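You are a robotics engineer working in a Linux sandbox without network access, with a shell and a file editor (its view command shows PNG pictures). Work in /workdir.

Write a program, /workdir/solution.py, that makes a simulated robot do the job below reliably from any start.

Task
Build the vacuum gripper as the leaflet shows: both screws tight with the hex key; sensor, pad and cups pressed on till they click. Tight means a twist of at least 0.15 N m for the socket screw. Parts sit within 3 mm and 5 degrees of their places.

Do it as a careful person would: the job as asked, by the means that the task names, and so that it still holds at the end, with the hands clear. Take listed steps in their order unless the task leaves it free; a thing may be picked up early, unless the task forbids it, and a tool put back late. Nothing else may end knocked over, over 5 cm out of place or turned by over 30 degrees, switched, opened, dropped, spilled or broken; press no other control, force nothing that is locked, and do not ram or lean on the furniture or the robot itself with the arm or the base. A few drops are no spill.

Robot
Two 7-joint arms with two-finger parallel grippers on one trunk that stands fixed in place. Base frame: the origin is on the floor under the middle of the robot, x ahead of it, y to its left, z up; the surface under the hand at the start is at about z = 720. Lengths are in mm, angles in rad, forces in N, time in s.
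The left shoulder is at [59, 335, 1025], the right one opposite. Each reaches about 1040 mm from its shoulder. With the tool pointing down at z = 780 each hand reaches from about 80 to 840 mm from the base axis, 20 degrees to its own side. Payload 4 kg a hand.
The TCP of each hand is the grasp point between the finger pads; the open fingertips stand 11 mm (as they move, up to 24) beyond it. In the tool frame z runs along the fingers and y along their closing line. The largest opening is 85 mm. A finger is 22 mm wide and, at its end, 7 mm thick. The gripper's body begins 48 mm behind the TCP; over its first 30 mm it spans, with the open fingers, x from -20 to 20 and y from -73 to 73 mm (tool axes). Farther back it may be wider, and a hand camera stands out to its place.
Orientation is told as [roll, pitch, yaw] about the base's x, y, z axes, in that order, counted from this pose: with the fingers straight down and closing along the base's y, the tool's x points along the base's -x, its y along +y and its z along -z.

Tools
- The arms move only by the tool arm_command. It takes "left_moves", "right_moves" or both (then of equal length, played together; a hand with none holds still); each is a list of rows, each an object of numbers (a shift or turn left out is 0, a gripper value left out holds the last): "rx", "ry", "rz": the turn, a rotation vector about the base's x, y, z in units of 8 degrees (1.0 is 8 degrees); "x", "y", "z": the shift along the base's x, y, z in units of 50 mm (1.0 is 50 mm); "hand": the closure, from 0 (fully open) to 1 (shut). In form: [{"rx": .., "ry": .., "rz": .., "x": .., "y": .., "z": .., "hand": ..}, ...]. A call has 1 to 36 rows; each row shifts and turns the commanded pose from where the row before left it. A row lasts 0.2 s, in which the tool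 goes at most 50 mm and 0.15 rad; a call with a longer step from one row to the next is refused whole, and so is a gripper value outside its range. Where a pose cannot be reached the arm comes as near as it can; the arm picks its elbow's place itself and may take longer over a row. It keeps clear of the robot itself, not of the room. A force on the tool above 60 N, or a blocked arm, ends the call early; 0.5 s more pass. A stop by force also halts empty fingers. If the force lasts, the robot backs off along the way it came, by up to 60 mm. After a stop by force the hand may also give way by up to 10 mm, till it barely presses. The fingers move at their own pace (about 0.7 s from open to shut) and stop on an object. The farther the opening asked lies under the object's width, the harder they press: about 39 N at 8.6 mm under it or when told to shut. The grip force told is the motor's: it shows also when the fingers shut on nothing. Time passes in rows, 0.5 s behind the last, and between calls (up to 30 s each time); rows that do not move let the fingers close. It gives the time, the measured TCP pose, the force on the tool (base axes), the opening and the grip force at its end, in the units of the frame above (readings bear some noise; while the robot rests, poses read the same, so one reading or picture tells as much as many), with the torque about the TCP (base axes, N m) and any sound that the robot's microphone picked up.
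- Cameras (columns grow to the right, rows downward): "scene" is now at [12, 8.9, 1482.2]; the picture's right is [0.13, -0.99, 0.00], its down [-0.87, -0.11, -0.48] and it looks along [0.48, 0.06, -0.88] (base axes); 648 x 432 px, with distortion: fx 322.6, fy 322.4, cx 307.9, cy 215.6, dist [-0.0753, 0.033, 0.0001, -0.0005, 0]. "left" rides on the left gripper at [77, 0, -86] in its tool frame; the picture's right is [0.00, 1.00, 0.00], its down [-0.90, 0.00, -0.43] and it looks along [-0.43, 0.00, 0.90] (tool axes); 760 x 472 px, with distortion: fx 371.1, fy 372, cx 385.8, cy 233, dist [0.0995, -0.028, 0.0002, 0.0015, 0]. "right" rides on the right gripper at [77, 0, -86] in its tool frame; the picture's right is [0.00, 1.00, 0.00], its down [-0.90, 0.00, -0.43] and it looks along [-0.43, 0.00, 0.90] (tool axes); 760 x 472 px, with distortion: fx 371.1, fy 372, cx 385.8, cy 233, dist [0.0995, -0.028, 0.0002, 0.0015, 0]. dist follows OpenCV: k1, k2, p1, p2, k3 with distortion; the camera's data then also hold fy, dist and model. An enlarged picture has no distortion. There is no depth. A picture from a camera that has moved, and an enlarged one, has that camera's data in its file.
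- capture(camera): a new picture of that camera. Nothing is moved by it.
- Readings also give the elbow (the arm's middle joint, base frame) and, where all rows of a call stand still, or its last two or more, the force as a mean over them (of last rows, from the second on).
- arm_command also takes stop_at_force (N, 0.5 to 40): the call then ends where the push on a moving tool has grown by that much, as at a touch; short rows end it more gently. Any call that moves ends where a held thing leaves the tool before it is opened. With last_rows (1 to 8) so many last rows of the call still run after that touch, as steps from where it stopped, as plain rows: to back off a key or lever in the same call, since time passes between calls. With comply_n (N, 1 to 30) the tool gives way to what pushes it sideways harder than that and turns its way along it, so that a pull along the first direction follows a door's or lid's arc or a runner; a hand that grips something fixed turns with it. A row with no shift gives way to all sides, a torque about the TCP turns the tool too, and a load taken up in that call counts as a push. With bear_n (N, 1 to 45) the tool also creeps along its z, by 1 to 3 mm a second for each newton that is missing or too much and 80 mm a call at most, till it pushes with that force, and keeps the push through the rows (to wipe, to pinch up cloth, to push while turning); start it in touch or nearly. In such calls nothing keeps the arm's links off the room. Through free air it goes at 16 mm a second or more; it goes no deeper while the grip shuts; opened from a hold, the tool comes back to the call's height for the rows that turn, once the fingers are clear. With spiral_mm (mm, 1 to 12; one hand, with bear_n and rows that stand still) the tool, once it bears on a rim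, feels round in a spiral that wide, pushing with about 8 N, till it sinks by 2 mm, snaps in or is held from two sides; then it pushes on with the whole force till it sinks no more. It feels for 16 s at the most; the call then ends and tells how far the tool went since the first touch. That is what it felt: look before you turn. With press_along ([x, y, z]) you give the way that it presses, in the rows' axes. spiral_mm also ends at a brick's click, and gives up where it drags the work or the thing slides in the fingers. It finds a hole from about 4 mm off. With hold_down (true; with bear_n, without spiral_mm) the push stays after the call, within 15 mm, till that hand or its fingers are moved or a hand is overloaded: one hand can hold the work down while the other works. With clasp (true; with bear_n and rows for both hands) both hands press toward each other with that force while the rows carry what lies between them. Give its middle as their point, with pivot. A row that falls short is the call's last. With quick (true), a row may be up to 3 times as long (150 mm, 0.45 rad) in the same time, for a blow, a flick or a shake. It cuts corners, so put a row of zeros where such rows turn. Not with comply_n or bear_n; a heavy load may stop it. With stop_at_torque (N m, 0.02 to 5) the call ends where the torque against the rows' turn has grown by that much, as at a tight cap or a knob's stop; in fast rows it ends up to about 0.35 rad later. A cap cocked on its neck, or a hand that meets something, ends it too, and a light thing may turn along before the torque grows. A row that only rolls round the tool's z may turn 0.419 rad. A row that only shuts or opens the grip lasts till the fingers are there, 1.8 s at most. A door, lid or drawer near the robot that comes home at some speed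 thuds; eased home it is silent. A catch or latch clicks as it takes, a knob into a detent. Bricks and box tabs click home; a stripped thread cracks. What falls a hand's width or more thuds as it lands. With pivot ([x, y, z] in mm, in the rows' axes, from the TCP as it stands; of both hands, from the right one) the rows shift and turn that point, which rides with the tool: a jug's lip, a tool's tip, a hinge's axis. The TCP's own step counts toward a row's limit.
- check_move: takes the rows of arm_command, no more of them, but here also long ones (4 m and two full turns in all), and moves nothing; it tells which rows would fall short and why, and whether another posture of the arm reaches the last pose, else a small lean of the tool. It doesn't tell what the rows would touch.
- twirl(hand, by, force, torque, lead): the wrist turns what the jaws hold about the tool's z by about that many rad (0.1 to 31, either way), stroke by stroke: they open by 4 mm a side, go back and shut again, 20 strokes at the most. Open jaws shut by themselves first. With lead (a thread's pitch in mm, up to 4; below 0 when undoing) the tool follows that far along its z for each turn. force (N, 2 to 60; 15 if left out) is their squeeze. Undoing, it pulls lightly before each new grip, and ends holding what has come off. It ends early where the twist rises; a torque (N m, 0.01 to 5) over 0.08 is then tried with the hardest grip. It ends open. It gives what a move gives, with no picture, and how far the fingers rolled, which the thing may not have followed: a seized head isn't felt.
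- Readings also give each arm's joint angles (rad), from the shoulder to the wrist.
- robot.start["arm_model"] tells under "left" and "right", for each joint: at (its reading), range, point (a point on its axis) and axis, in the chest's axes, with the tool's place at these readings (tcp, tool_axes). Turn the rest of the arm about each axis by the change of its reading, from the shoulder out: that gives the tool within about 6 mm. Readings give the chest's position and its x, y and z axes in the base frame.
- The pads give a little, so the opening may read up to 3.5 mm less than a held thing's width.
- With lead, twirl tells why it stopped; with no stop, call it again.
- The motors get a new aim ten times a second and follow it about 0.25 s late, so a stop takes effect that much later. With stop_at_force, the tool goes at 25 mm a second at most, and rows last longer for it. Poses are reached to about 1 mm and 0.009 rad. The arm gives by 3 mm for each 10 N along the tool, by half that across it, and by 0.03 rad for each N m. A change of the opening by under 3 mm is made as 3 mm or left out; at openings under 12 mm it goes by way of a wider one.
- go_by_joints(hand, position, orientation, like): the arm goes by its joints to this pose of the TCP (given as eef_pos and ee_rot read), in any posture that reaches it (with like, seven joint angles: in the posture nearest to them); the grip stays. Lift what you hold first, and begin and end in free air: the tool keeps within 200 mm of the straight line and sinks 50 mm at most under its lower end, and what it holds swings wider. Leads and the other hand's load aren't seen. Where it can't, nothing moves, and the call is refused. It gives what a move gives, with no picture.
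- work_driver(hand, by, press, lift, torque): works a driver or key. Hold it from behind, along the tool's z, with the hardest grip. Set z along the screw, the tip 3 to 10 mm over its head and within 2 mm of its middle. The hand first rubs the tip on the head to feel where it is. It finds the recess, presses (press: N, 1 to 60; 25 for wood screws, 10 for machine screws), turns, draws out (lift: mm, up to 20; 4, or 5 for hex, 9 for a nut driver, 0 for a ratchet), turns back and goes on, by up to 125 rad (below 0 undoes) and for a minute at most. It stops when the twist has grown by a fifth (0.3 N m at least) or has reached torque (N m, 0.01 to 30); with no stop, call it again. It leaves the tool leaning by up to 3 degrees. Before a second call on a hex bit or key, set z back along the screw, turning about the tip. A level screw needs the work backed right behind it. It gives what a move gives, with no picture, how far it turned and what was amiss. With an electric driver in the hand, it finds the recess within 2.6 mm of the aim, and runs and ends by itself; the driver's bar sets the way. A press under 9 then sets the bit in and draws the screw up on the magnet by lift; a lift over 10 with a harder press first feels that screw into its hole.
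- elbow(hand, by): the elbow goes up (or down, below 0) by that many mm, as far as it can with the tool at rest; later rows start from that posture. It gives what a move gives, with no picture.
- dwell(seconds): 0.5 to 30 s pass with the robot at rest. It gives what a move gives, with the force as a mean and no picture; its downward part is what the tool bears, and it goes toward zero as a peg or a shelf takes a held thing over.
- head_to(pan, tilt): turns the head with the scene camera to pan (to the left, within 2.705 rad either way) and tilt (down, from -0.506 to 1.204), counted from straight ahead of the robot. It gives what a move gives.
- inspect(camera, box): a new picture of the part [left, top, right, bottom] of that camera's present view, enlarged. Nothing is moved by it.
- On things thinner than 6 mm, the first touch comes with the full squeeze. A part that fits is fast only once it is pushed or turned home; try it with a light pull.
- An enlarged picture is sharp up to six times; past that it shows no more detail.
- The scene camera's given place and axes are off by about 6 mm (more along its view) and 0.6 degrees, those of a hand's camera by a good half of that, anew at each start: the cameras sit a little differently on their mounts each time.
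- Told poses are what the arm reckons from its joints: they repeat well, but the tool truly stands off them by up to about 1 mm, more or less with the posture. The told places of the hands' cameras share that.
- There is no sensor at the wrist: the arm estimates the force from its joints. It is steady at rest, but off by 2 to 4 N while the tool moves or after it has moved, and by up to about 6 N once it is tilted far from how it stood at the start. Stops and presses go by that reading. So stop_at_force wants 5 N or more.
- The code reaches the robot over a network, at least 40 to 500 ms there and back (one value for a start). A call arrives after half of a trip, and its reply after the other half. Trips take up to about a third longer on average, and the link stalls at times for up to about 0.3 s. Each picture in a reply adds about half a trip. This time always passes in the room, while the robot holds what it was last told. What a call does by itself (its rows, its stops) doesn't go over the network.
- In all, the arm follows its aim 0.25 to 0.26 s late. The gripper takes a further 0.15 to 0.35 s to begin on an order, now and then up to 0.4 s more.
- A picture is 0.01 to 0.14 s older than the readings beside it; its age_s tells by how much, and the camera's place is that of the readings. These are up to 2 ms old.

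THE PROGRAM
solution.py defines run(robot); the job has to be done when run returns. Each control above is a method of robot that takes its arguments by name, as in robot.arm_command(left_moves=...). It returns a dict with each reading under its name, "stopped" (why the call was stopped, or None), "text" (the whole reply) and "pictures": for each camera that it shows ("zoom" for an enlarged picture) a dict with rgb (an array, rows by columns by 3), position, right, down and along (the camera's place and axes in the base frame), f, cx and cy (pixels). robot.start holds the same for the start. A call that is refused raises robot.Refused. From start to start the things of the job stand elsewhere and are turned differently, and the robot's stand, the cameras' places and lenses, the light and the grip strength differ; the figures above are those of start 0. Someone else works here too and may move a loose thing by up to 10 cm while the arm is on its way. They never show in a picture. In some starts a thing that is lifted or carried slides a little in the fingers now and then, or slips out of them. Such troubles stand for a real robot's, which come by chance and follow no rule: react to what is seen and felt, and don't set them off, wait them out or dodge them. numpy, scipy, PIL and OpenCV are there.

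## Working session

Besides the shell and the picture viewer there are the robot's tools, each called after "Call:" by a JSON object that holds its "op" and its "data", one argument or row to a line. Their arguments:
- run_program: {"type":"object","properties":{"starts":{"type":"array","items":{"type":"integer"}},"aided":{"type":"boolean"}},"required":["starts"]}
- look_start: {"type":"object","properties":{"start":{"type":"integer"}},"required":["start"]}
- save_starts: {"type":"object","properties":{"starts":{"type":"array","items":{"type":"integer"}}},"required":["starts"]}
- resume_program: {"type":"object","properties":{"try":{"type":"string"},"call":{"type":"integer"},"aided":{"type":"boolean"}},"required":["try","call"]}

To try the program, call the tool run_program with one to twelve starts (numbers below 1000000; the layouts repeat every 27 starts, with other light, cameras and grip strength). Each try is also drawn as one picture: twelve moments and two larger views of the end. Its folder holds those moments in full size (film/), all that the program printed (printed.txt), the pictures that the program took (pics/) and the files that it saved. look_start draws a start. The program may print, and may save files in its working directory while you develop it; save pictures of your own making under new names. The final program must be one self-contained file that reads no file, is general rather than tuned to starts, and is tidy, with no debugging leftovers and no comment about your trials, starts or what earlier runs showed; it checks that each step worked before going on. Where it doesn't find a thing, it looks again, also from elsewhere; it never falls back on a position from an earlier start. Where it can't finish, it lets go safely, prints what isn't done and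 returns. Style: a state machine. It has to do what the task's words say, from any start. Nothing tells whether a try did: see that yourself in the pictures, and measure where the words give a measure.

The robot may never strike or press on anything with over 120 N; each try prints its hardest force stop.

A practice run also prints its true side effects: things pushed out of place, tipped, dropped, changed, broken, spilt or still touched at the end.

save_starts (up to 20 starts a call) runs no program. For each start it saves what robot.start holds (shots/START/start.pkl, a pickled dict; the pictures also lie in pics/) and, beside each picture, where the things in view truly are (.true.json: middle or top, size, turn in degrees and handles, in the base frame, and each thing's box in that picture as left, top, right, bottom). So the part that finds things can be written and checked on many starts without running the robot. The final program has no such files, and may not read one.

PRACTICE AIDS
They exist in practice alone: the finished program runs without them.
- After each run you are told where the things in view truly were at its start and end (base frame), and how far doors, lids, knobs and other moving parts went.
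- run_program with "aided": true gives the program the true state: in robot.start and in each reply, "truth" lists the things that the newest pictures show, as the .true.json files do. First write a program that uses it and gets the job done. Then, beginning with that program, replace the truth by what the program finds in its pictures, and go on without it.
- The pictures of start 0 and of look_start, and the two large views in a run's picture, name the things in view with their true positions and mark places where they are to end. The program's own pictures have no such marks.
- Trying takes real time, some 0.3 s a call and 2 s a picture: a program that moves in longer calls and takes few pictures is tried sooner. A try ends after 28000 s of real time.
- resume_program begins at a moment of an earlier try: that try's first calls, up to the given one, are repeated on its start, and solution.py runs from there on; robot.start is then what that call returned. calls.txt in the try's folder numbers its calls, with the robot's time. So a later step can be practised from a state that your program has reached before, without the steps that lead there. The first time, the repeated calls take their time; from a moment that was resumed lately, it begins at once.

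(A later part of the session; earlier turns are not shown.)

```bash
cd /workdir; cat src/a_geometry.py src/b_hand.py src/c_shapes.py
```

```text
"""Assembles the vacuum gripper on its stand, in the order of the leaflet.

Lengths are in mm and angles in rad. The program is a state machine (class Job) on top of
  - models of the parts, the fixtures and the hand, made of boxes and cylinders,
  - vision, which fits these models to pictures from the hand cameras,
  - a planner, which chooses collision-free grips and turns parts over by regripping,
  - the arms' moves, with force stops wherever something may be touched.
"""
import itertools
from collections import namedtuple
from functools import lru_cache

import cv2
import numpy as np
from scipy.optimize import least_squares
from scipy.spatial.transform import Rotation

TABLE = 720.0
UP = np.array([0.0, 0.0, 1.0])
DOWNWARD = np.diag([-1.0, 1.0, -1.0])


# ---------------------------------------------------------------------------------------------
# Geometry
# ---------------------------------------------------------------------------------------------

def turn(vector):
    """Rotation matrix (or matrices) of a rotation vector."""
    vector = np.asarray(vector, float)
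    return Rotation.from_rotvec(vector.reshape(-1, 3)).as_matrix().reshape(*vector.shape, 3)


def unit(v):
    v = np.asarray(v, float)
    return v / np.maximum(np.linalg.norm(v, axis=-1, keepdims=True), 1e-9)


def angle(a, b):
    return np.arccos(np.clip((unit(a) * unit(b)).sum(-1), -1, 1))


def wrap(a):
    return (a + np.pi) % (2 * np.pi) - np.pi


def swing(a, b):
    """Rotation vector of the shortest turn that takes direction a to direction b."""
    axis = np.cross(a, b) + [1e-9, 0, 0]
    return unit(axis) * angle(a, b)[..., None]


def heading(a):
    return np.array([np.cos(a), np.sin(a), 0.0])


class Pose:
    """A place and an orientation."""

    def __init__(self, p=(0, 0, 0), R=np.eye(3)):
        self.p, self.R = np.array(p, float), R

    def __call__(self, points):
        return np.asarray(points, float) @ self.R.T + self.p

    def __matmul__(self, other):
        return Pose(self(other.p), self.R @ other.R)

    def __add__(self, shift):
        return Pose(self.p + shift, self.R)

    def local(self, points):
        return (np.asarray(points, float) - self.p) @ self.R

    def inverse(self):
        return Pose(-self.p @ self.R, self.R.T)

    @property
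    def axis(self):
        return self.R[:, 2]

    @property
    def yaw(self):
        return np.arctan2(self.R[1, 0], self.R[0, 0])

    @property
    def tilt(self):
        return float(angle(self.axis, UP))


class Solid:
    """A box or, if round, a cylinder about its own z."""

    def __init__(self, pose, half, round_=False):
        self.pose, self.half, self.round = pose, np.array(half, float), round_

    def moved(self, pose):
        return Solid(pose @ self.pose, self.half, self.round)

    def corners(self, grow=0.0):
        ring = RING[::3] if self.round else np.array([[1, 1, 0], [1, -1, 0], [-1, -1, 0], [-1, 1, 0]])
        return self.pose(np.vstack([ring + UP, ring - UP]) * (self.half + grow))

    def skin(self, step):
        """Points on the surface, at most step apart."""
        ticks = [np.linspace(-1, 1, int(np.ceil(2 * h / step)) + 1) for h in self.half]
        grid = np.stack(np.meshgrid(*ticks), -1).reshape(-1, 3)
        grid = grid[abs(grid).max(1) > 0.999]
        if self.round:
            grid[:, :2] = unit(grid[:, :2]) * abs(grid[:, :2]).max(1, keepdims=True)
        return self.pose(grid * self.half)


RING = np.array([heading(a) for a in np.arange(48) * np.pi / 24])


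def box(x, y, z0, z1, hx, hy, yaw=0.0):
    return Solid(Pose((x, y, (z0 + z1) / 2), turn(UP * yaw)), (hx, hy, (z1 - z0) / 2))


def post(x, y, z0, z1, r):
    return Solid(Pose((x, y, (z0 + z1) / 2)), (r, r, (z1 - z0) / 2), True)


class Obstacles:
    """A set of solids, arranged for distance queries."""

    def __init__(self, solids):
        self.p = np.array([s.pose.p for s in solids])
        self.R = np.array([s.pose.R for s in solids])
        self.half = np.array([s.half for s in solids])
        self.round = np.array([s.round for s in solids])
        reach = (abs(self.R) @ self.half[..., None])[..., 0]
        self.low, self.high = self.p - reach, self.p + reach
        sides = np.array([(x, y, z) for x in (-1, 1) for y in (-1, 1) for z in (-1, 1)], float)
        half = self.half * np.where(self.round[:, None], [0.71, 0.71, 1], 1)
        self.corners = ((sides * half[:, None]) @ self.R.transpose(0, 2, 1) + self.p[:, None]).reshape(-1, 3)

    def gap(self, points, most=12.0):
        """Least distance of the points from the solids (below 0 inside), up to most."""
        near = ((points.max(0) > self.low - most) & (points.min(0) < self.high + most)).all(1)
        if not near.any():
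            return most
        local = (points[None] - self.p[near, None]) @ self.R[near]
        d = abs(local) - self.half[near, None]
        rounds = self.round[near]
        d[rounds, :, 0] = np.hypot(local[rounds, :, 0], local[rounds, :, 1]) - self.half[near][rounds, :1]
        d[rounds, :, 1] = -1e3
        outside = np.maximum(d, 0)
        return min(most, float((np.sqrt((outside * outside).sum(2)) + np.minimum(d.max(2), 0)).min()))

    def hide(self, points, eye):
        """Which of the points the solids hide from the eye."""
        o = (points[None] - self.p[:, None]) @ self.R
        d = (eye - self.p[:, None]) @ self.R - o + 1e-9
        half = np.maximum(self.half[:, None] - 0.3, 0.01)
        t0, t1 = (-half - o) / d, (half - o) / d
        first, last = np.minimum(t0, t1).max(2), np.maximum(t0, t1).min(2)
        a, b = (d[..., :2] ** 2).sum(2), (o[..., :2] * d[..., :2]).sum(2)
        root = np.sqrt(np.maximum(b * b - a * ((o[..., :2] ** 2).sum(2) - half[..., 0] ** 2), 0))
        first = np.where(self.round[:, None], np.maximum(first, (-b - root) / a), first)
        last = np.where(self.round[:, None], np.minimum(last, (-b + root) / a), last)
        return ((last > np.maximum(first, 0)) & (first < 1)).any(0)


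# ---------------------------------------------------------------------------------------------
# The hand, in its tool frame
# ---------------------------------------------------------------------------------------------

STROKE = 85.0


def fingertip(width):
    """How far the fingertips stand beyond the TCP at this opening."""
    return np.sqrt(57.15 ** 2 - (width / 2 - 5.7) ** 2) - 32.7


def link(a, b, half_x, half_thick):
    """A bar of the finger linkage between two points (y, z)."""
    a, b = np.array([0, *a]), np.array([0, *b])
    R = turn([np.arctan2(a[1] - b[1], b[2] - a[2]), 0, 0])
    return Solid(Pose((a + b) / 2, R), (half_x, half_thick, np.linalg.norm(b - a) / 2))


@lru_cache(None)
def hand_solids(width):
    """The hand at this opening: the two finger pads first."""
    h, e, shut = width / 2, fingertip(width), 1 - width / STROKE
    crank = (62 - 7 * shut, -87 + 24 * shut)
    solids = [box(0, s * (h + 3.5), e - 37, e, 11, 3.5) for s in (1, -1)]
    for s in (1, -1):
        solids += [link((s * (h + 5), e - 24), (s * (h + 25), e - 51), 12, 5),
                   link((s * (h + 22), e - 47), (s * crank[0], crank[1]), 13, 7),
                   link((s * (h + 9), e - 40), (s * 13, -77), 19.5, 6)]
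    camera = Solid(Pose((82, 0, -97), turn([0, -0.445, 0])), (22, 22, 13))
    return solids + [camera, box(0, 0, -90, -60, 20, 62), box(0, 0, -150, -72, 37, 43),
                     box(52, 0, -185, -120, 42, 52), post(0, 0, -330, -150, 48)]


@lru_cache(None)
def hand_skin(width):
    """Points on the hand's surface, in three groups: finger pads, linkage, body."""
    solids = hand_solids(width)
    return [np.vstack([s.skin(step) for s in group])
            for group, step in ((solids[:2], 4.5), (solids[2:8], 9), (solids[8:], 22))]


@lru_cache(None)
def hand_body(width):
    return Obstacles(hand_solids(width))


def clearance(obstacles, tool, width, most=12.0):
    """The hand's distance from the obstacles at this tool pose and opening, up to most."""
    width = min(int(round(width)), int(STROKE))
    gap = min(obstacles.gap(tool(points), most) for points in hand_skin(width))
    corners = tool.local(obstacles.corners)
    corners = corners[(abs(corners - [30, 0, -150]) < np.array([80, 75, 180]) + most).all(1)]
    return min(gap, hand_body(width).gap(corners, most)) if len(corners) and gap > 0 else gap


# ---------------------------------------------------------------------------------------------
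# The things. Each has its own frame: z is up once it is mounted, and starts at its underside.
# ---------------------------------------------------------------------------------------------

def circle(x, y, z, r, count=None, sunk=0.0):
    """Points and tangents of a level circle; sunk is how far it lies under the face that it is seen through."""
    a = np.linspace(0, 2 * np.pi, count or int(np.clip(4 * r, 14, 48)), endpoint=False)
    c, s, o = np.cos(a), np.sin(a), 0 * a
    return np.stack([x + r * c, y + r * s, z + o, -s, c, o, sunk + o], 1)


def line(a, b, count=10):
    """Points and tangents of a straight edge."""
    a, b = np.array(a, float), np.array(b, float)
    t = (np.arange(count)[:, None] + 0.5) / count
    return np.hstack([a + t * (b - a), np.tile([*unit(b - a), 0], (count, 1))])


def rectangle(z, hx, hy, count=14):
    corners = [(hx, hy, z), (-hx, hy, z), (-hx, -hy, z), (hx, -hy, z)]
    return np.vstack([line(corners[i - 1], corners[i], count) for i in range(4)])


def silhouette(corners, eye):
    """Points and tangents of the outline of a convex body."""
    R = turn(swing(UP, corners.mean(0) - eye))
    seen = (corners - eye) @ R
    ring = corners[cv2.convexHull(np.float32(seen[:, :2] / seen[:, 2:]), returnPoints=False).ravel()]
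    return [line(a, b, int(1 + np.linalg.norm(b - a) / 3)) for a, b in zip(ring, np.roll(ring, 1, 0))]


def bevelled(solid, bevel):
    """The corners of a box with bevelled edges."""
    return np.vstack([Solid(solid.pose, solid.half - bevel * (1 - axis)).corners() for axis in np.eye(3)])


class Shape:
    """A thing's solids, its sharp edges, its round flanks as (x, y, r0, z0, r1, z1) and the corners of a convex part."""

    def __init__(self, solids, edges, flanks=(), coloured=None, opaque=None, convex=None):
        self.solids, self.edges, self.flanks, self.convex = solids, np.vstack(edges), flanks, convex
        self.coloured, self.opaque = coloured or solids, Obstacles(opaque or solids)
        self.height = max(s.corners()[:, 2].max() for s in solids)
        self.middle = UP * self.height / 2
        self.skin = np.vstack([s.skin(max(3.5, s.half.max() / 5)) for s in solids])
        self.core = np.vstack([Solid(s.pose, s.half * 0.8, s.round).skin(max(3.0, s.half.max() / 3)) for s in self.coloured])
        self.radius = max(np.linalg.norm(s.corners() - self.middle, axis=1).max() for s in solids)

    def outline(self, eye):
        """Points and tangents of the edges that are seen from the eye (given in the thing's frame)."""
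        edges = [self.edges]
        for x, y, r0, z0, r1, z1 in self.flanks:
            cos = (r0 + (r1 - r0) * (eye[2] - z0) / (z1 - z0)) / np.hypot(eye[0] - x, eye[1] - y)
            if abs(cos) < 1:
                for side in (1, -1):
                    out = heading(np.arctan2(eye[1] - y, eye[0] - x) + side * np.arccos(cos))
                    edges.append(line([x, y, z0] + r0 * out, [x, y, z1] + r1 * out, int(min(2 + (z1 - z0) / 2, 10))))
        edges = np.vstack(edges)
        edges = edges[~self.opaque.hide(edges[:, :3] + edges[:, 6:] * UP, eye)]
        return edges if self.convex is None else np.vstack([edges, *silhouette(self.convex, eye)])


def lathe(profile, rims, coloured=slice(None)):
    """A round thing from its profile and its sharp rims, both as (radius, z) from below."""
    flanks = [(0, 0, *a, *b) for a, b in zip(profile, profile[1:]) if b[1] > a[1]]
    solids = []
    for _, _, r0, z0, r1, z1 in flanks:
        ticks = np.linspace(0, 1, int(np.ceil(abs(r1 - r0) / 1.7)) + 1 + (r0 == r1))
        solids += [post(0, 0, z0 + a * (z1 - z0), z0 + b * (z1 - z0), r0 + (r1 - r0) * (a + b) / 2 - abs(r1 - r0) * (b - a) / 4)
                   for a, b in zip(ticks, ticks[1:])]
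    return Shape(solids, [circle(0, 0, z, r, None, *sunk) for r, z, *sunk in rims], [f for f in flanks if f[5] - f[3] > 1.5], solids[coloured])


CORNERS = [(1, 1), (1, -1), (-1, 1), (-1, -1)]
STEMS = [(50.0 * a, 50.0 * b) for a, b in CORNERS]
SCREW_HOLES = [(21.0, 0.0), (-21.0, 0.0)]
SENSOR_HOLE = (0.0, -53.0)


def flange_holes(z):
    return [circle(x, y, z, 4.5) for x, y in SCREW_HOLES] + [circle(0, 27, z, 3.5), circle(0, -27, z, 5)]


STAND = Shape(
    [box(0, 0, 0, 8, 50, 60), post(0, 0, 8, 29, 22), box(0, 0, 29, 45, 31, 38),
     post(0, 27, 45, 57, 3), post(0, -27, 45, 57, 4.5)],
    [rectangle(45, 31, 38), circle(0, 27, 57, 2), circle(0, -27, 57, 3.5)]
    + [circle(x, y, 45, 4.15, 20) for x, y in SCREW_HOLES] + [circle(40.7 * a, 50.6 * b, 9, 3.4) for a, b in CORNERS],
    [(0, 27, 3, 46, 3, 55), (0, -27, 4.5, 46, 4.5, 55)])

BRASSWORK = [post(0, 0, 8, 18, 9), post(0, 0, 18, 28, 5)] + [post(x, y, 7.6, 41, 4) for x, y in STEMS]

PLATE = Shape(
    [box(0, 0, 0, 8, 31, 38), post(*SENSOR_HOLE, 0, 8, 12), *BRASSWORK]
    + [solid for x, y in STEMS for solid in (box(0.72 * x, 0.72 * y, 0, 7.6, 20, 7.5, np.arctan2(y, x)),
                                             post(x, y, 0, 7.6, 11))],
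    flange_holes(8) + [circle(*SENSOR_HOLE, 8, 6.2), circle(*SENSOR_HOLE, 8, 12), circle(0, 0, 28, 4),
                       line((31, -20, 8), (31, 20, 8)), line((-31, -20, 8), (-31, 20, 8)), line((-20, 38, 8), (20, 38, 8))]
    + [circle(x, y, z, r, 18) for x, y in STEMS for z, r in ((41, 3), (7.5, 11))],
    [(0, 0, 9, 9, 9, 17), (0, 0, 5, 20, 5, 27)] + [(x, y, 4, 10, 4, 39) for x, y in STEMS], BRASSWORK)

GASKET = Shape([box(0, 0, 0, 4, 31, 38)], flange_holes(4) + [rectangle(4, 31, 38)])

HANDLE = box(0, 0, 86, 106, 35, 8)
KEY = Shape([HANDLE, post(0, 0, 0, 76, 3.3), post(0, 0, 76, 86, 6)], [circle(0, 0, 0, 3.2, 8)], [(0, 0, 3.2, 1, 3.2, 35), (0, 0, 3.2, 35, 3.2, 70)],
            [HANDLE], convex=bevelled(HANDLE, 4))

SCREW = lathe([(3, 0), (4, 1.3), (4, 22), (6.5, 22), (6.5, 30)], [(2.8, 0), (6.5, 22), (6.4, 29.8)])
SENSOR = lathe([(4.5, 0), (6, 1.5), (6, 12), (8, 12), (8, 34)], [(4.5, 0), (8, 12), (7.8, 33.7), (5.4, 34.2)], slice(2, 3))
PAD = lathe([(11, 0), (11, 11.5), (24, 18), (26, 18), (26, 27)], [(11, 0.3), (26, 18.3), (26, 26.5), (8.9, 27), (7.6, 27)])
COLLAR = lathe([(9, 0), (9, 10)], [(9, 0.4), (9, 9.6), (4.3, 0.8, -0.8), (4.3, 9.2, 0.8)])
CUP = lathe([(7.5, 0), (7.5, 9), (9.8, 11.4), (7.5, 14), (11, 18.7)],
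            [(7.5, 0.4), (4.15, 0.8, -0.8), (9.8, 11.4), (11, 18.5), (4.85, 15.2, 3.5)])
SPRING = Shape([post(0, 0, 0, 16, 7)], [circle(0, 0, z, r, 30) for z in (1, 15) for r in (5.3, 6.8)],
               [(0, 0, 6.8, 1, 6.8, 15)], opaque=[post(0, 0, 1, 15, 6.8)])

LEAFLET = Shape([box(0, 0, 0, 297, 0.3, 210)],
                [line((0, a, b), (0, c, d), 25) for a, b, c, d in
                 ((-210, 0, 210, 0), (210, 0, 210, 297), (210, 297, -210, 297), (-210, 297, -210, 0))])

PEGS = [(x, y) for x in (-75, -25, 25) for y in (-75, -25, 25, 75)] + [(80, 40)]
BASES = [box(0, 215, 0, 6, 110, 100), box(5, -200, 0, 6, 115, 70), box(-20, -375, 0, 6, 23, 75), STAND.solids[0]]
BOLTS = [post(b.pose.p[0] + i * (b.half[0] - inset), b.pose.p[1] + j * (b.half[1] - inset), 6, b.half[2] * 2 + 1.5, 3.5)
         for b, inset in zip(BASES, (6, 6, 6, 9.3)) for i, j in CORNERS]
FITTINGS = (BOLTS + [post(x, 215 + y, 6, 13.5, 3) for x, y in PEGS]
            + [box(x, y, 6, 14, 25, 4) for x in (45, -70) for y in (-185, -215)])
SOCKET = post(80, 175, 6, 20, 13)
RACK = box(-20, -375, 6, 36, 13, 60)
STAND_LABEL = box(-40, 0, 8, 8.1, 6.5, 36)
KEY_HOME = Pose((-20, -420, 3))
```

```bash
cd /workdir; cat src/d_arm.py src/e_view.py
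```

```text
# ---------------------------------------------------------------------------------------------
# The arms
# ---------------------------------------------------------------------------------------------

UPPER_ARM, FOREARM, WRIST_TO_TCP = 420.8, 314.3, 309.5


class Trouble(Exception):
    """A step did not work and is worth another try."""


class Dropped(Trouble):
    """The held thing has left the fingers."""


def tool_turn(lean, yaw):
    """The tool's orientation: turned by yaw about the vertical, then leaned by a rotation vector."""
    return turn(lean) @ turn(np.multiply.outer(yaw, UP)) @ DOWNWARD


def lean_and_yaw(R):
    """The inverse of tool_turn."""
    lean = swing(-UP, R[..., 2])
    upright = turn(-lean) @ R @ DOWNWARD
    return lean, np.arctan2(upright[..., 1, 0], upright[..., 0, 0])


class Arm:
    """One arm with its gripper. Its natural yaw has the hand camera on the side far from the shoulder."""

    def __init__(self, robot, name):
        self.robot, self.name = robot, name
        self.side = 1 if name == "left" else -1
        self.shoulder = np.array([59.0, 335.0 * self.side, 1025.0])
        self.reply = robot.start
        self.sounds, self.at_rest = "", True

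    def read(self, what):
        return self.reply[f"{self.name}_{what}"]

    @property
    def pose(self):
        return Pose(self.read("eef_pos"), Rotation.from_euler("xyz", self.read("ee_rot")).as_matrix() @ DOWNWARD)

    @property
    def opening(self):
        return self.read("opening")

    @property
    def force(self):
        return np.array(self.read("wrist_force"))

    @property
    def parking(self):
        p = np.array([470.0, 340.0 * self.side, 1010.0])
        return Pose(p, self.leaning(p))

    def parked_other(self):
        """The room that the other hand takes up while it is parked."""
        x, y, z = self.parking.p
        return post(x + 20, -y, z - 30, z + 400, 110)

    def azimuth(self, p):
        return np.arctan2(p[..., 1] - self.shoulder[1], p[..., 0] - self.shoulder[0])

    def leaning(self, p, lean=0.0, twist=0.0):
        """The orientation at p that leans away from the shoulder, twisted from the natural yaw."""
        a = self.azimuth(p)
        return tool_turn(np.multiply.outer(-lean, heading(a + np.pi / 2)), a + np.pi + twist)

    def strain(self, p, R):
        """How awkward tool poses are with the elbow up; infinite where the arm cannot take them."""
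        z = R[..., 2]
        span = p - WRIST_TO_TCP * z - self.shoulder
        reach = np.linalg.norm(span, axis=-1)
        out = unit(span)
        across = unit(np.cross(UP, out))
        cos = np.clip((UPPER_ARM ** 2 + reach ** 2 - FOREARM ** 2) / (2 * UPPER_ARM * reach), -1, 1)[..., None]
        forearm = unit(span - UPPER_ARM * (cos * out + np.sqrt(1 - cos ** 2) * np.cross(out, across)))
        roll = abs(np.arctan2((z * across).sum(-1), (z * np.cross(across, forearm)).sum(-1)))
        bend = angle(z, forearm)
        spin = angle(R[..., 1], np.cross(z, forearm))
        twist = abs(wrap(lean_and_yaw(R)[1] - self.azimuth(p) - np.pi))
        excess = [(reach - 690) / 25, (420 - reach) / 40, (0.55 - bend) / 0.2, (bend - 1.75) / 0.15,
                  (spin - 1.7) / 0.5, roll / 1.3, twist / 2.2]
        able = ((reach > 345) & (reach < 731) & (bend > 0.25) & (bend < 1.97)
                & (roll < 1.9) & (spin < 2.55) & (twist < 2.55))
        return np.where(able, sum(np.maximum(e, 0) ** 2 for e in excess), np.inf)

    def within_reach(self, pose, reach=715.0):
        """The pose, drawn toward the shoulder if the arm would have to stretch for it."""
        span = pose.p - WRIST_TO_TCP * pose.axis - self.shoulder
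        excess = np.hypot(*span[:2]) - np.sqrt(reach ** 2 - span[2] ** 2)
        return pose + -max(excess, 0) * unit(span * [1, 1, 0])

    def between(self, start, goal, step, twist_near=0.0):
        """Poses from start to goal, a row apart, on the side of the turn that the wrist allows."""
        (lean0, yaw0), (lean1, yaw1) = lean_and_yaw(start.R), lean_and_yaw(goal.R)
        middle0, middle1 = self.azimuth(start.p) + np.pi + twist_near, self.azimuth(goal.p) + np.pi
        yaw0, yaw1 = middle0 + wrap(yaw0 - middle0), middle1 + wrap(yaw1 - middle1)
        turned = np.hypot(np.linalg.norm(lean1 - lean0), yaw1 - yaw0)
        n = int(np.ceil(max(1, np.linalg.norm(goal.p - start.p) / step, turned / 0.13)))
        return [Pose(start.p + t * (goal.p - start.p), tool_turn(lean0 + t * (lean1 - lean0), yaw0 + t * (yaw1 - yaw0)))
                for t in np.arange(1, n + 1) / n]

    def rows(self, legs):
        """Rows of arm_command for legs of (goal pose, mm per row), from where the tool stands."""
        rows, last, twist = [], self.pose, -self.side * self.read("joint angles")[6]
        for goal, step in legs:
            for pose in self.between(last, goal, step, twist):
                spin = Rotation.from_matrix(pose.R @ last.R.T).as_rotvec() / np.radians(8)
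                values = [*(pose.p - last.p) / 50, *spin]
                rows.append(dict(zip(("x", "y", "z", "rx", "ry", "rz"), map(float, values))))
                last = pose
            twist = 0.0
        return rows

    def call(self, tool, **arguments):
        self.reply = getattr(self.robot, tool)(**arguments)
        self.at_rest = tool == "dwell"
        self.sounds += "".join(line for line in self.reply["text"].split("\n") if line.startswith("heard"))
        if "left the tool" in (self.reply["stopped"] or ""):
            raise Dropped("the part slipped out of the fingers")
        return self.reply["stopped"]

    def play(self, rows, **options):
        """Plays the rows; tells why they were stopped, if they were."""
        for i in range(0, len(rows), 36):
            stopped = self.call("arm_command", **{self.name + "_moves": rows[i:i + 36]}, **options)
            if stopped:
                return stopped
        return None

    def rest(self):
        """Waits till the last move has died away."""
        if not self.at_rest:
            self.call("dwell", seconds=0.5)

    def off(self, goal):
        """The tool's distance from the goal, with a turn counted at a lever of 100 mm."""
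        pose = self.pose
        return np.linalg.norm(pose.p - goal.p) + 100 * Rotation.from_matrix(pose.R @ goal.R.T).magnitude()

    def go(self, legs, width=None):
        """Moves through free air, and sets the opening on the way."""
        rows = self.rows(legs)
        if width is not None:
            rows[0]["hand"] = float(np.clip(1 - width / STROKE, 0, 1))
        stopped = self.play(rows)
        goal = legs[-1][0]
        if not stopped and self.off(goal) > 8:
            stopped = self.play(self.rows([(goal, 25)]))
        if stopped or self.off(goal) > 12:
            raise Trouble(f"the {self.name} arm did not get to its goal ({stopped})")

    def settle(self, goal, tolerance=0.5):
        """Takes out what is left of the error after a move."""
        for gain in (1.0, 0.7, 0.7):
            pose = self.pose
            if np.linalg.norm(pose.p - goal.p) < tolerance and self.off(goal) < tolerance + 0.8:
                return
            self.play(self.rows([(Pose(pose.p + gain * (goal.p - pose.p), goal.R), 8)]) + [{}])

    def feel(self, goal, force=6.0, step=4.0):
        """Moves slowly to the goal or to a touch; tells how far it stayed short along the way."""
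        way = unit(goal.p - self.pose.p)
        self.play(self.rows([(goal, step)]), stop_at_force=force)
        return float((goal.p - self.pose.p) @ way)

    def set_width(self, width):
        self.play([{"hand": float(np.clip(1 - width / STROKE, 0, 1))}])

    def raise_elbow(self):
        """Brings the elbow back up if it has swung out to the side."""
        pose = self.pose
        across = unit(np.cross(UP, pose.p - WRIST_TO_TCP * pose.axis - self.shoulder))
        if abs((self.read("elbow") - self.shoulder) @ across) > 90:
            self.call("elbow", hand=self.name, by=200)


# ---------------------------------------------------------------------------------------------
# Pictures
# ---------------------------------------------------------------------------------------------

def camera_pose(picture):
    return Pose(picture["position"], np.array([picture["right"], picture["down"], picture["along"]]).T)


def misplacement(error):
    """The pose that a vector of three shifts and three turns (at a lever of 200 mm) stands for."""
    return Pose(error[:3], turn(error[3:] / 200))


class View:
    """A picture without distortion, with its camera and the hand's solids.

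    table is the table's colour as this camera shows it; all colours are judged against it.
    """

    def __init__(self, picture, error=np.zeros(6), hand=(), shrink=1, table=np.full(3, 100.0)):
        self.rgb = cv2.resize(np.float32(picture["rgb"]), None, fx=1 / shrink, fy=1 / shrink,
                              interpolation=cv2.INTER_AREA)
        self.f = picture["f"] / shrink
        self.centre = (np.array([picture["cx"], picture["cy"]]) + 0.5) / shrink - 0.5
        self.size = np.array(self.rgb.shape[1::-1])
        self.told = camera_pose(picture)
        self.pose = self.told @ misplacement(error)
        self.hand = list(hand)
        self.soft = cv2.GaussianBlur(self.rgb, (0, 0), 0.8)
        self.tone = np.float32(np.sqrt(self.soft * 100 / table[1] + 4))
        red, self.light, blue = np.float32(np.log(self.soft + 6) - np.log(table + 6)).transpose(2, 0, 1)
        self.redness, self.blueness = red - self.light, blue - self.light

    def project(self, points):
        c = self.pose.local(points)
        return c[..., :2] / np.maximum(c[..., 2:], 1) * self.f + self.centre

    def rays(self, pixels):
        flat = (np.asarray(pixels, float) - self.centre) / self.f
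        return unit(np.concatenate([flat, np.ones_like(flat[..., :1])], -1) @ self.pose.R.T)

    def on_level(self, pixels, z):
        rays = self.rays(pixels)
        return self.pose.p + rays * (z - self.pose.p[2]) / rays[..., 2:]

    def scale(self, point):
        """Pixels per mm at this point."""
        return self.f / self.pose.local(point)[2]

    def inside(self, pixels, border=3):
        return ((pixels > border) & (pixels < self.size - 1 - border)).all(-1)

    def cover(self, solids, grow=0.0):
        """The mask of the pixels on which these solids lie."""
        mask = np.zeros(self.rgb.shape[:2], np.uint8)
        for solid in solids:
            corners = solid.corners(grow)
            if self.pose.local(corners)[:, 2].min() < 20:
                corners = Solid(solid.pose, solid.half + grow, solid.round).skin(15)
                corners = corners[self.pose.local(corners)[:, 2] > 20]
            if len(corners):
                cv2.fillConvexPoly(mask, cv2.convexHull(np.int32(self.project(corners) * 4)), 1, shift=2)
        return mask > 0


def sample(image, pixels):
    """The image's values at a two-dimensional array of pixel places."""
    return cv2.remap(image, np.float32(pixels), None, cv2.INTER_LINEAR, borderMode=cv2.BORDER_REPLICATE)


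class Camera:
    """The camera of one hand; error is how it sits off its told place, table is the table's colour in it."""

    def __init__(self, arm):
        picture = arm.robot.start["pictures"][arm.name]
        self.arm = arm
        self.mount = arm.pose.inverse() @ camera_pose(picture)
        self.f, self.centre = picture["f"], np.array([picture["cx"], picture["cy"]])
        self.size = np.array(picture["rgb"].shape[1::-1])
        self.error, self.table = np.zeros(6), np.full(3, 100.0)

    def shoot(self, point, field, shrink=1):
        """An enlarged picture that is centred on the point and about field mm high there."""
        self.arm.rest()
        tool = self.arm.pose
        c = (tool @ self.mount @ misplacement(self.error)).local(point)
        flat = c[:2] / c[2]
        middle = self.centre + self.f * flat * (1 + 0.1 * flat @ flat)
        half = self.size / 2 * np.clip(self.f * field / c[2] / self.size[1], 1 / 6, 1)
        middle = np.clip(middle, half, self.size - half)
        reply = self.arm.robot.inspect(camera=self.arm.name, box=[int(x) for x in (*middle - half, *middle + half)])
        hand = [s.moved(tool) for s in hand_solids(round(self.arm.opening))[:8]]
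        return View(reply["pictures"]["zoom"], self.error, hand, shrink, self.table)

    def vantages(self, point, sights, distance):
        """For each line of sight, the best tool pose to look at the point from, and its cost."""
        lean, twist = (a.ravel() for a in np.meshgrid(np.arange(-0.1, 0.65, 0.1), np.arange(-1.8, 1.81, 0.3)))
        R = self.arm.leaning(point, lean, twist)
        turned = Rotation.from_matrix(R @ self.arm.pose.R.T).magnitude()
        found = []
        for sight in sights:
            p = point - distance * sight - R @ self.mount.p
            c = sight @ (R @ self.mount.R)
            right, down = c[:, 0] / c[:, 2], c[:, 1] / c[:, 2]
            cost = (self.arm.strain(p, R) + (right / 0.4) ** 4 + ((down + 0.18) / 0.2) ** 4 + 0.5 * turned
                    + np.linalg.norm(p - self.arm.pose.p, axis=1) / 500)
            best = cost.argmin()
            found.append((cost[best], Pose(p[best], R[best])))
        return found


def sight_lines(slant, count=12):
    """Lines of sight that slant from straight down toward all sides."""
    return [np.sin(slant) * heading(a) - np.cos(slant) * UP for a in np.arange(count) * 2 * np.pi / count]
```

```bash
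cd /workdir; cat src/f_fit.py src/g_kinds.py src/h_bench.py
```

```text
# ---------------------------------------------------------------------------------------------
# Fitting a thing's edges to pictures
# ---------------------------------------------------------------------------------------------

class Shot:
    """A view that is made ready for one thing near a given place.

    tint tells for each pixel how much it looks like that thing; screens are solids that may hide it.
    """

    def __init__(self, view, place, radius, tint=None, screens=(), tint_edges=0.0):
        self.view, self.tint = view, tint
        self.tone = np.dstack([view.tone, tint * tint_edges]).astype(np.float32) if tint_edges else view.tone
        way = place + np.linspace(0, 1, 30)[:, None] * (view.pose.p - place)
        fingers = [Solid(s.pose, s.half + 0.9, s.round) for s in view.hand]
        screens = [s for s in [*screens, *fingers] if Obstacles([s]).gap(way, radius + 9) < radius + 8]
        self.screens = Obstacles(screens) if screens else None

    def shows(self, points):
        shown = self.view.inside(self.view.project(points))
        return shown & ~self.screens.hide(points, self.view.pose.p) if self.screens else shown

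    def edges(self, shape, pose):
        """The shape's edges in the view: points in the room, their pixels, and their normals in the picture."""
        edges = shape.outline(pose.local(self.view.pose.p))
        edges = edges[self.shows(pose(edges[:, :3]))]
        points = pose(edges[:, :3])
        pixels = self.view.project(points)
        along = unit(self.view.project(points + 0.1 * edges[:, 3:6] @ pose.R.T) - pixels)
        return points, pixels, along[:, ::-1] * [-1, 1]

    def tinted(self, shape, pose):
        """How much the picture looks like the thing where its coloured body should show (None if hidden)."""
        points = pose(shape.core)
        points = points[self.shows(points)]
        return float(sample(self.tint, self.view.project(points)[None]).mean()) if len(points) > 5 else None


def nearest_edges(tone, pixels, normals, span):
    """For each pixel: how far along its normal the picture's edge lies, and how clear that edge is (0 to 1)."""
    steps = np.arange(-np.ceil(span) - 1.5, np.ceil(span) + 1.6, 0.5)
    across = pixels[:, None] + normals[:, None] * steps[:, None]
    along = (normals[:, ::-1] * [-1, 1])[:, None]
    left, middle, right = (sample(tone, across + k * along) for k in (-1.5, 0, 1.5))
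    profile = (left + middle + right) / 3
    slope = np.linalg.norm(profile[:, 2:] - profile[:, :-2], axis=2)
    slant = np.linalg.norm(left - right, axis=2)[:, 1:-1] / 3
    peak = (slope[:, 1:-1] >= slope[:, 2:]) & (slope[:, 1:-1] > slope[:, :-2])
    clear = np.clip(slope - slant, 0, None)[:, 1:-1] * peak
    best = (np.sqrt(clear) * np.exp(-0.5 * (steps[2:-2] / span) ** 2)).argmax(1)
    row = np.arange(len(best))
    a, b, c = slope[row, best], slope[row, best + 1], slope[row, best + 2]
    offset = steps[best + 2] + 0.5 * np.clip(0.5 * (a - c) / (a - 2 * b + c - 1e-6), -1, 1)
    return offset, np.clip((clear[row, best] - 0.06) / 0.2, 0, 1)


def fit(shape, pose, shots, spans, slack, frame=np.eye(3), error=None):
    """Moves the pose till the shape's edges lie on those in the shots.

    spans: how far (mm) edges are looked for, round by round. slack: how far the pose may be off,
    as three shifts and three turns along the frame's axes. If a camera error is given, it is
    fitted too, in place. Returns the pose, the share of its visible edges that were found, and their number.
    """
    slack = np.r_[slack, [4.0] * 6] if error is not None else np.array(slack, float)
    moved = np.zeros(len(slack))
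    found = count = 0
    for span in [*spans, None]:
        middle = pose(shape.middle)
        rows, offsets, weights = [np.zeros((0, len(slack)))], [[]], [[]]
        for shot in shots:
            points, pixels, normals = shot.edges(shape, pose)
            if len(points) == 0:
                continue
            view, scale = shot.view, shot.view.scale(middle)
            offset, clear = nearest_edges(shot.tone, pixels, normals, max((span or 0.4) * scale, 1.5))
            if span is None:
                found += (clear * (abs(offset) < max(0.4 * scale, 1.0))).sum()
                count += len(points)
                continue
            c = view.pose.local(points)
            n = np.c_[normals, -(normals * c[:, :2]).sum(1) / c[:, 2]] * (view.f / scale) / c[:, 2:]
            room = n @ view.pose.R.T
            columns = [room @ frame, np.cross(points - middle, room) @ frame]
            rows.append(np.hstack(columns + ([] if error is None else [-n, np.cross(n, c) / 200])))
            offsets.append(offset / scale)
            weights.append(clear)
        if span is None:
            return pose, found / max(count, 1), count
        J, r, clear = np.vstack(rows) * slack, np.concatenate(offsets), np.concatenate(weights)
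        step = np.zeros(len(slack))
        for _ in range(4):
            w = clear / (1 + ((r - J @ step) / (0.1 + span / 3)) ** 2) / (0.4 + span / 3) ** 2
            step = np.linalg.solve(J.T @ (w[:, None] * J) + np.eye(len(slack)), J.T @ (w * r) - moved)
        moved += step
        step = step * slack
        R = turn(frame @ step[3:6]) @ pose.R
        pose = Pose(middle + frame @ step[:3] - R @ shape.middle, R)
        if error is not None:
            error += step[6:]
            for shot in shots:
                shot.view.pose = shot.view.told @ misplacement(error)


def edge_directions(tone, blur):
    """Two maps that tell the direction of edges (as a doubled angle), with strong and faint ones alike."""
    gx, gy = cv2.Sobel(tone, cv2.CV_32F, 1, 0, scale=1 / 8), cv2.Sobel(tone, cv2.CV_32F, 0, 1, scale=1 / 8)
    xx, yy, xy = (gx * gx).sum(2), (gy * gy).sum(2), (gx * gy).sum(2)
    return [cv2.GaussianBlur(m / (xx + yy + 0.06), (0, 0), blur) for m in (xx - yy, 2 * xy)]


def guesses(shape, shots, middle, attitudes, radius, height):
    """Tries the shape in each attitude all round the given middle; gives (score, pose), the best first."""
    cell = max(0.7, shape.radius / 45)
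    ticks = np.arange(-radius, radius + 0.1, max(cell * 1.3, radius / 16))
    grid = np.stack(np.meshgrid(ticks, ticks, np.arange(-height, height + 0.1, 2.2 * cell)), -1).reshape(-1, 3)
    half = int((shape.radius + 4) / cell)
    wide = half + int(np.hypot(radius * 1.42, height) / cell) + 2
    scores = np.zeros((len(attitudes), len(grid)))
    for shot in shots:
        view = shot.view
        zoom, centre = view.scale(middle) * cell, view.project(middle)
        patch = centre + zoom * np.stack(np.meshgrid(*[np.arange(-wide, wide + 1)] * 2), -1)
        nearer = np.linalg.norm(middle - view.pose.p) - shape.middle[2]
        shown = shot.shows((view.pose.p + view.rays(patch) * nearer).reshape(-1, 3)).reshape(patch.shape[:2])
        maps = edge_directions(shot.tone, zoom) + ([] if shot.tint is None else [shot.tint])
        maps = [np.float32(sample(m, patch) * shown) for m in maps]
        shifts = ((view.project(middle + grid) - centre) / zoom + wide - half)[:, None]
        for k, R in enumerate(attitudes):
            pose = Pose(middle - R @ shape.middle, R)
            edges = shape.outline(pose.local(view.pose.p))
            pixels = view.project(pose(edges[:, :3]))
            along = unit(view.project(pose(edges[:, :3] + 0.1 * edges[:, 3:6])) - pixels)
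            at = tuple(np.clip(np.int32((pixels - centre) / zoom + half + 0.5), 0, 2 * half).T[::-1])
            kernels = np.zeros((3, 2 * half + 1, 2 * half + 1), np.float32)
            np.add.at(kernels[0], at, (along[:, 1] ** 2 - along[:, 0] ** 2) / len(pixels))
            np.add.at(kernels[1], at, -2 * along[:, 0] * along[:, 1] / len(pixels))
            if shot.tint is not None:
                for solid in shape.coloured:
                    corners = (view.project(pose(solid.corners())) - centre) / zoom + half
                    cv2.fillConvexPoly(kernels[2], cv2.convexHull(np.int32(corners * 4)), 1, shift=2)
                rim = cv2.dilate(kernels[2], np.ones((7, 7))) - kernels[2]
                kernels[2] = 0.6 * (kernels[2] / kernels[2].sum() - rim / rim.sum())
            match = sum(cv2.matchTemplate(m, kernel, cv2.TM_CCORR) for m, kernel in zip(maps, kernels))
            scores[k] += sample(match, shifts)[:, 0] / len(shots)
    best = [(s.max(), Pose(middle + grid[s.argmax()] - R @ shape.middle, R)) for s, R in zip(scores, attitudes)]
    return sorted(best, key=lambda guess: -guess[0])


# ---------------------------------------------------------------------------------------------
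# The kinds of loose things: how they look and how they may lie
# ---------------------------------------------------------------------------------------------

def ramp(x, none, full):
    return np.clip((x - none) / (full - none), 0, 1)


def blurred(image, sigma):
    return cv2.GaussianBlur(image, (0, 0), sigma)


def orange(view, scale):
    return ramp(view.redness, 0.7, 0.95) * ramp(view.redness + 0.35 * view.blueness, 0.55, 0.7)


def yellow(view, scale):
    return ramp(view.blueness, -0.35, -0.8) * ramp(view.redness, 0.25, 0.4) * ramp(view.redness, 0.72, 0.65)


def brass(view, scale):
    return ramp(view.blueness, -0.3, -0.5) * ramp(view.redness, 0.55, 0.65) * ramp(view.redness, 1.0, 0.9)


def blue(view, scale):
    return ramp(view.blueness, 0.12, 0.3) * ramp(view.redness, 0.35, 0.15)


def green(view, scale):
    return ramp(view.blueness, -0.15, -0.35) * ramp(view.redness, 0.2, 0.0)


def black(view, scale):
    return ramp(view.light, -0.9, -1.4) * ramp(view.redness, 0.85, 0.7) * ramp(view.blueness, 0.3, 0.15)


def white(view, scale):
    """Grey, and lighter than what lies round it."""
    small = cv2.resize(view.light, None, fx=0.5 / scale, fy=0.5 / scale, interpolation=cv2.INTER_AREA)
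    ground = cv2.resize(cv2.morphologyEx(small, cv2.MORPH_OPEN, np.ones((29, 29))), tuple(view.size))
    grey = ramp(abs(view.redness - 0.42), 0.25, 0.12) * ramp(view.blueness, -0.35, -0.2)
    return grey * ramp(view.light - ground, 0.15, 0.35) * ramp(view.light, -0.2, 0.0)


def wiry(view, scale):
    """Full of fine bright and dark lines, as a coil of steel wire is."""
    green_tone = view.tone[..., 1]
    fine = np.minimum(abs(green_tone - blurred(green_tone, 0.8 * scale)), 0.55)
    steely = (ramp(view.blueness, -0.55, -0.35) * ramp(view.blueness, 0.35, 0.2) * ramp(view.redness, 0.9, 0.75)
              * ramp(blurred(view.light, scale), -1.3, -0.9))
    return ramp(blurred(fine * np.float32(steely), 0.8 * scale), 0.08, 0.22)


def attitudes(tilts, step):
    """Orientations of a round thing whose axis is tilted by these angles toward all sides."""
    return [turn(t * heading(a)) for t in tilts
            for a in np.linspace(0, 2 * np.pi, max(1, int(2 * np.pi * np.sin(t) / step)), endpoint=False)]


def yaws(step, span=np.pi, first=np.eye(3)):
    return [turn(UP * a) @ first for a in np.arange(-span, span, step)]


ANY_WAY = attitudes(np.linspace(0, np.pi, 11), 0.3)
UPRIGHT = [np.eye(3)]


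class Kind:
    """A kind of loose thing.

    lies: sets of orientations to try, the likelier set first. patch: the least and the most
    area (mm2) of its colour. proof: the share of its edges that a true sighting shows at least.
    """

    def __init__(self, name, shape, colour, lies, patch, grain, proof, tint_edges=4.0, round_=True):
        self.name, self.shape, self.colour, self.lies, self.grain = name, shape, colour, lies, grain
        self.patch, self.proof, self.tint_edges, self.round = patch, proof, tint_edges, round_
        self.big = bool(shape.radius > 45)
        self.field, self.shrink = max(64, 2.3 * shape.radius + 25), 1 if self.big else 2

    def shots(self, views, place, screens):
        return [Shot(v, place, self.shape.radius + 10, np.float32(self.colour(v, v.scale(place))), screens, self.tint_edges)
                for v in views]


KINDS = {kind.name: kind for kind in (
    Kind("plate", PLATE, brass, [yaws(0.07)], (120, 900), 9, 0.3, 0.0, False),
    Kind("gasket", GASKET, green, [yaws(0.08)], (1800, 9000), 8, 0.45, round_=False),
    Kind("key", KEY, green, [yaws(0.15, np.pi / 2), yaws(0.1, first=turn([1.65, 0, 0]))], (500, 3500), 6, 0.3, round_=False),
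    Kind("pad", PAD, white, [UPRIGHT, ANY_WAY], (500, 3600), 10, 0.45, 0.0),
    Kind("sensor", SENSOR, yellow, [ANY_WAY], (70, 900), 5, 0.4),
    Kind("screw", SCREW, black, [attitudes([1.1, 1.42, 1.75], 0.22), ANY_WAY], (70, 700), 4, 0.4, 0.0),
    Kind("collar", COLLAR, orange, [UPRIGHT, attitudes([0.25, 0.5, 0.8, 1.2, 1.57], 0.3)], (50, 1200), 2, 0.45),
    Kind("cup", CUP, blue, [attitudes([0, np.pi], 1), ANY_WAY], (60, 1600), 2, 0.45),
    Kind("spring", SPRING, wiry, [UPRIGHT, attitudes([1.57], 0.25), attitudes([0.3, 0.6], 0.25)], (45, 700), 7, 0.35, 0.0))}

SPANS = [2.0, 1.4, 1.0, 0.7, 0.5]


def merit(kind, pose, shots):
    """How well the shots bear out a thing of this kind at this pose, from 0 to 1."""
    _, share, count = fit(kind.shape, pose, shots, [], [0] * 6)
    tints = [t for t in (shot.tinted(kind.shape, pose) for shot in shots) if t is not None]
    shown = count / sum(len(kind.shape.outline(pose.local(shot.view.pose.p))) for shot in shots)
    return share * float(ramp(shown, 0.05, 0.5)) * min(1.0, 1.3 * np.mean(tints or [0]))


def recognise(kind, views, place, bench, *but, quick=False):
    """The pose of a thing of this kind near the place, and its merit; but are things to be left out of account."""
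    shape, shots, ground = kind.shape, kind.shots(views, place, bench.screens(*but)), bench.obstacles(*but)
    best = (None, 0.0)
    for lies in kind.lies:
        for _, pose in guesses(shape, shots, place, lies, *((30, 14) if kind.big else (12, 9)))[:2 if quick else 5]:
            free = fit(shape, pose, shots, [4, 3] * kind.big + SPANS, [3, 3, 3, 0.15, 0.15, 0.15])[0]
            for pose, favour in [(free, 1.0), *((flat, 1.12) for flat in rested(kind, free, shots, bench))]:
                gap = ground.gap(pose(shape.skin))
                value = favour * merit(kind, pose, shots) * float(ramp(gap, 12, 2.3) * ramp(gap, -6, -1.5))
                best = max(best, (pose, value), key=lambda b: b[1])
        if best[1] > kind.proof + 0.3:
            break
    return best


def rested(kind, pose, shots, bench):
    """The pose as it is if the thing stands flat on the floor under it; none unless it nearly does."""
    shape, level = kind.shape, UP * np.sign(pose.axis[2])
    R = turn(swing(pose.axis, level)) @ pose.R
    middle = pose(shape.middle)
    flat = np.array([*middle[:2], bench.floor_under(middle) + shape.middle[2]])
    if angle(pose.axis, level) > 0.4 or abs(flat[2] - middle[2]) > 5:
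        return []
    return [fit(shape, Pose(flat - R @ shape.middle, R), shots, SPANS[1:], [3, 3, 0, 0, 0, 0.1])[0]]


# ---------------------------------------------------------------------------------------------
# The bench: what is known to stand where
# ---------------------------------------------------------------------------------------------

TABLE_TOP = box(0, 0, -50, 0, 900, 900)
WALLS = [box(480, 0, 0, 900, 100, 900), box(0, 740, 0, 900, 900, 100), box(0, -760, 0, 900, 900, 100)]


class Thing:
    """A thing that is to be handled. sure is false once it may have moved; seat is set once it is mounted."""

    def __init__(self, kind, pose):
        self.kind, self.pose, self.sure, self.seat = kind, pose, True, None

    @property
    def middle(self):
        return self.pose(self.kind.shape.middle)

    @property
    def solids(self):
        return [s.moved(self.pose) for s in self.kind.shape.solids]


class Bench:
    """The stand with the fixtures that go with it, the leaflet (in the stand's frame) and the things found."""

    def __init__(self, stand, leaflet):
        self.stand, self.leaflet, self.things = stand, leaflet, []

    def fixed(self, solids):
        return [s.moved(self.stand) for s in solids]

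    def sheet(self, margin):
        sheet = LEAFLET.solids[0]
        return self.fixed([Solid(self.leaflet @ sheet.pose, sheet.half + margin)])

    def screens(self, *but):
        """All that may hide something."""
        return (self.fixed(STAND.solids[1:] + [RACK, SOCKET]) + self.sheet(0)
                + [s for thing in self.things if thing not in but for s in thing.solids])

    def floors(self):
        return self.fixed([TABLE_TOP, *BASES])

    def floor_under(self, point):
        at = self.stand.local(point)
        return TABLE + max([2 * b.half[2] for b in BASES if (abs(at - b.pose.p) < b.half)[:2].all()] or [0])

    def hurdles(self, *but):
        """All that stands up from the floors."""
        return self.screens(*but) + self.sheet(9) + self.fixed(FITTINGS + WALLS)

    def obstacles(self, *but):
        return Obstacles(self.floors() + self.hurdles(*but))

    def of_kind(self, kind):
        return [thing for thing in self.things if thing.kind is kind]


def find_stand(view):
    """The stand's rough place in a picture of the whole bench, by the pattern that the grey bases make."""
    cell = 3.0
    x, y = np.meshgrid(np.arange(250, 1050, cell), np.arange(-800, 800, cell), indexing="ij")
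    redness = sample(view.redness - view.blueness / 2, view.project(np.stack([x, y, 0 * x + TABLE + 4], -1)))
    grey = np.float32(ramp(redness - np.percentile(redness, 25), 0, 0.4))
    u, v = np.meshgrid(np.arange(-180, 181, cell), np.arange(-510, 511, cell), indexing="ij")
    outside = np.min([np.maximum(abs(u - b.pose.p[0]) - b.half[0], abs(v - b.pose.p[1]) - b.half[1]) for b in BASES], 0)
    pattern = np.float32(-np.clip(outside / 3, -1, 1) * (abs(outside) < 18))
    pattern[pattern < 0] *= -pattern[pattern > 0].sum() / pattern[pattern < 0].sum()
    match = cv2.matchTemplate(grey, pattern, cv2.TM_CCORR)
    at = np.unravel_index(match.argmax(), match.shape)
    return Pose((x[at] + 180, y[at] + 510, TABLE))


def find_leaflet(view, stand):
    """The leaflet's pose in the stand's frame, and the share of its border that bears it out."""
    shot = Shot(view, stand.p, 0)
    lies = [R for lean in (0.5, 0.56, 0.62) for R in yaws(0.04, 0.13, turn([0, lean, 0]))]
    fits = [fit(LEAFLET, pose, [shot], [9, 6, 4, 3, 2], [10, 10, 0, 0, 0.03, 0.05])
            for _, pose in guesses(LEAFLET, [shot], stand((238, 35, 126)), lies, 100, 0)[:6]]
    pose, share, _ = max(fits, key=lambda f: f[1])
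    return stand.inverse() @ pose, share


def table_colour(views):
    """The table is the least red of what these views show."""
    pixels = np.vstack([v.soft[::4, ::4].reshape(-1, 3) for v in views])
    redness = np.concatenate([v.redness[::4, ::4].ravel() for v in views])
    return np.median(pixels[redness < np.percentile(redness, 30)], 0)


def calibrate(views, stand):
    """Fits the stand's pose and the camera's error to views from all sides; gives both and how well they fit."""
    shots = [Shot(view, stand.p, STAND.radius) for view in views]
    seen = [guesses(STAND, [shot], stand(STAND.middle), yaws(0.04, 0.1), 30, 0)[0][1].p for shot in shots]
    error = np.zeros(6)
    pose, share, _ = fit(STAND, Pose(np.median(seen, 0)), shots, [7, 6, 5, 4, 3, 2, 1.5, 1, 0.7, 0.5, 0.5],
                         [10, 10, 0, 0, 0, 0.05], error=error)
    return pose, error, share


def spots(kind, view, bench, thorough):
    """Places in the view where the kind's colour shows; unless thorough, not on any known thing."""
    scale = view.scale(view.on_level(view.size / 2, TABLE))
    others = [thing for thing in bench.things if thorough and thing.kind is not kind]
    known = view.hand + bench.screens(*others) + bench.fixed(BOLTS + [STAND_LABEL]) * (kind.colour is wiry)
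    mask = np.uint8((kind.colour(view, scale) > 0.5) & ~view.cover(known, 2.0))
    disc = cv2.getStructuringElement(cv2.MORPH_ELLIPSE, (int(kind.grain * scale) | 1,) * 2)
    mask = cv2.morphologyEx(cv2.morphologyEx(mask, cv2.MORPH_CLOSE, disc), cv2.MORPH_OPEN, disc)
    _, _, stats, centres = cv2.connectedComponentsWithStats(mask)
    ground, places = bench.obstacles(), []
    for area, centre in zip(stats[1:, 4] / scale ** 2, centres[1:]):
        if kind.patch[0] < area < kind.patch[1]:
            ray = np.array([view.on_level(centre, z) for z in np.arange(TABLE + 110, TABLE - 4, -2)])
            level = ray[ground.hide(ray, view.pose.p).argmax(), 2]
            places.append(view.on_level(centre, level + 3 + min(kind.shape.middle[2], 20 if kind.big else 8)))
    return places


def sightings(kind, views, bench, thorough):
    """Where things of this kind seem to lie in these views, as (merit, place), the likeliest first."""
    found = []
    for view in views:
        for place in spots(kind, view, bench, thorough):
            pose, value = recognise(kind, [view], place, bench, quick=True)
            found.append((value, pose(kind.shape.middle) if value > kind.proof else place))
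    found.sort(key=lambda f: -f[0])
    return [f for i, f in enumerate(found) if all(np.linalg.norm((f[1] - g[1])[:2]) > 11 for g in found[:i])]
```

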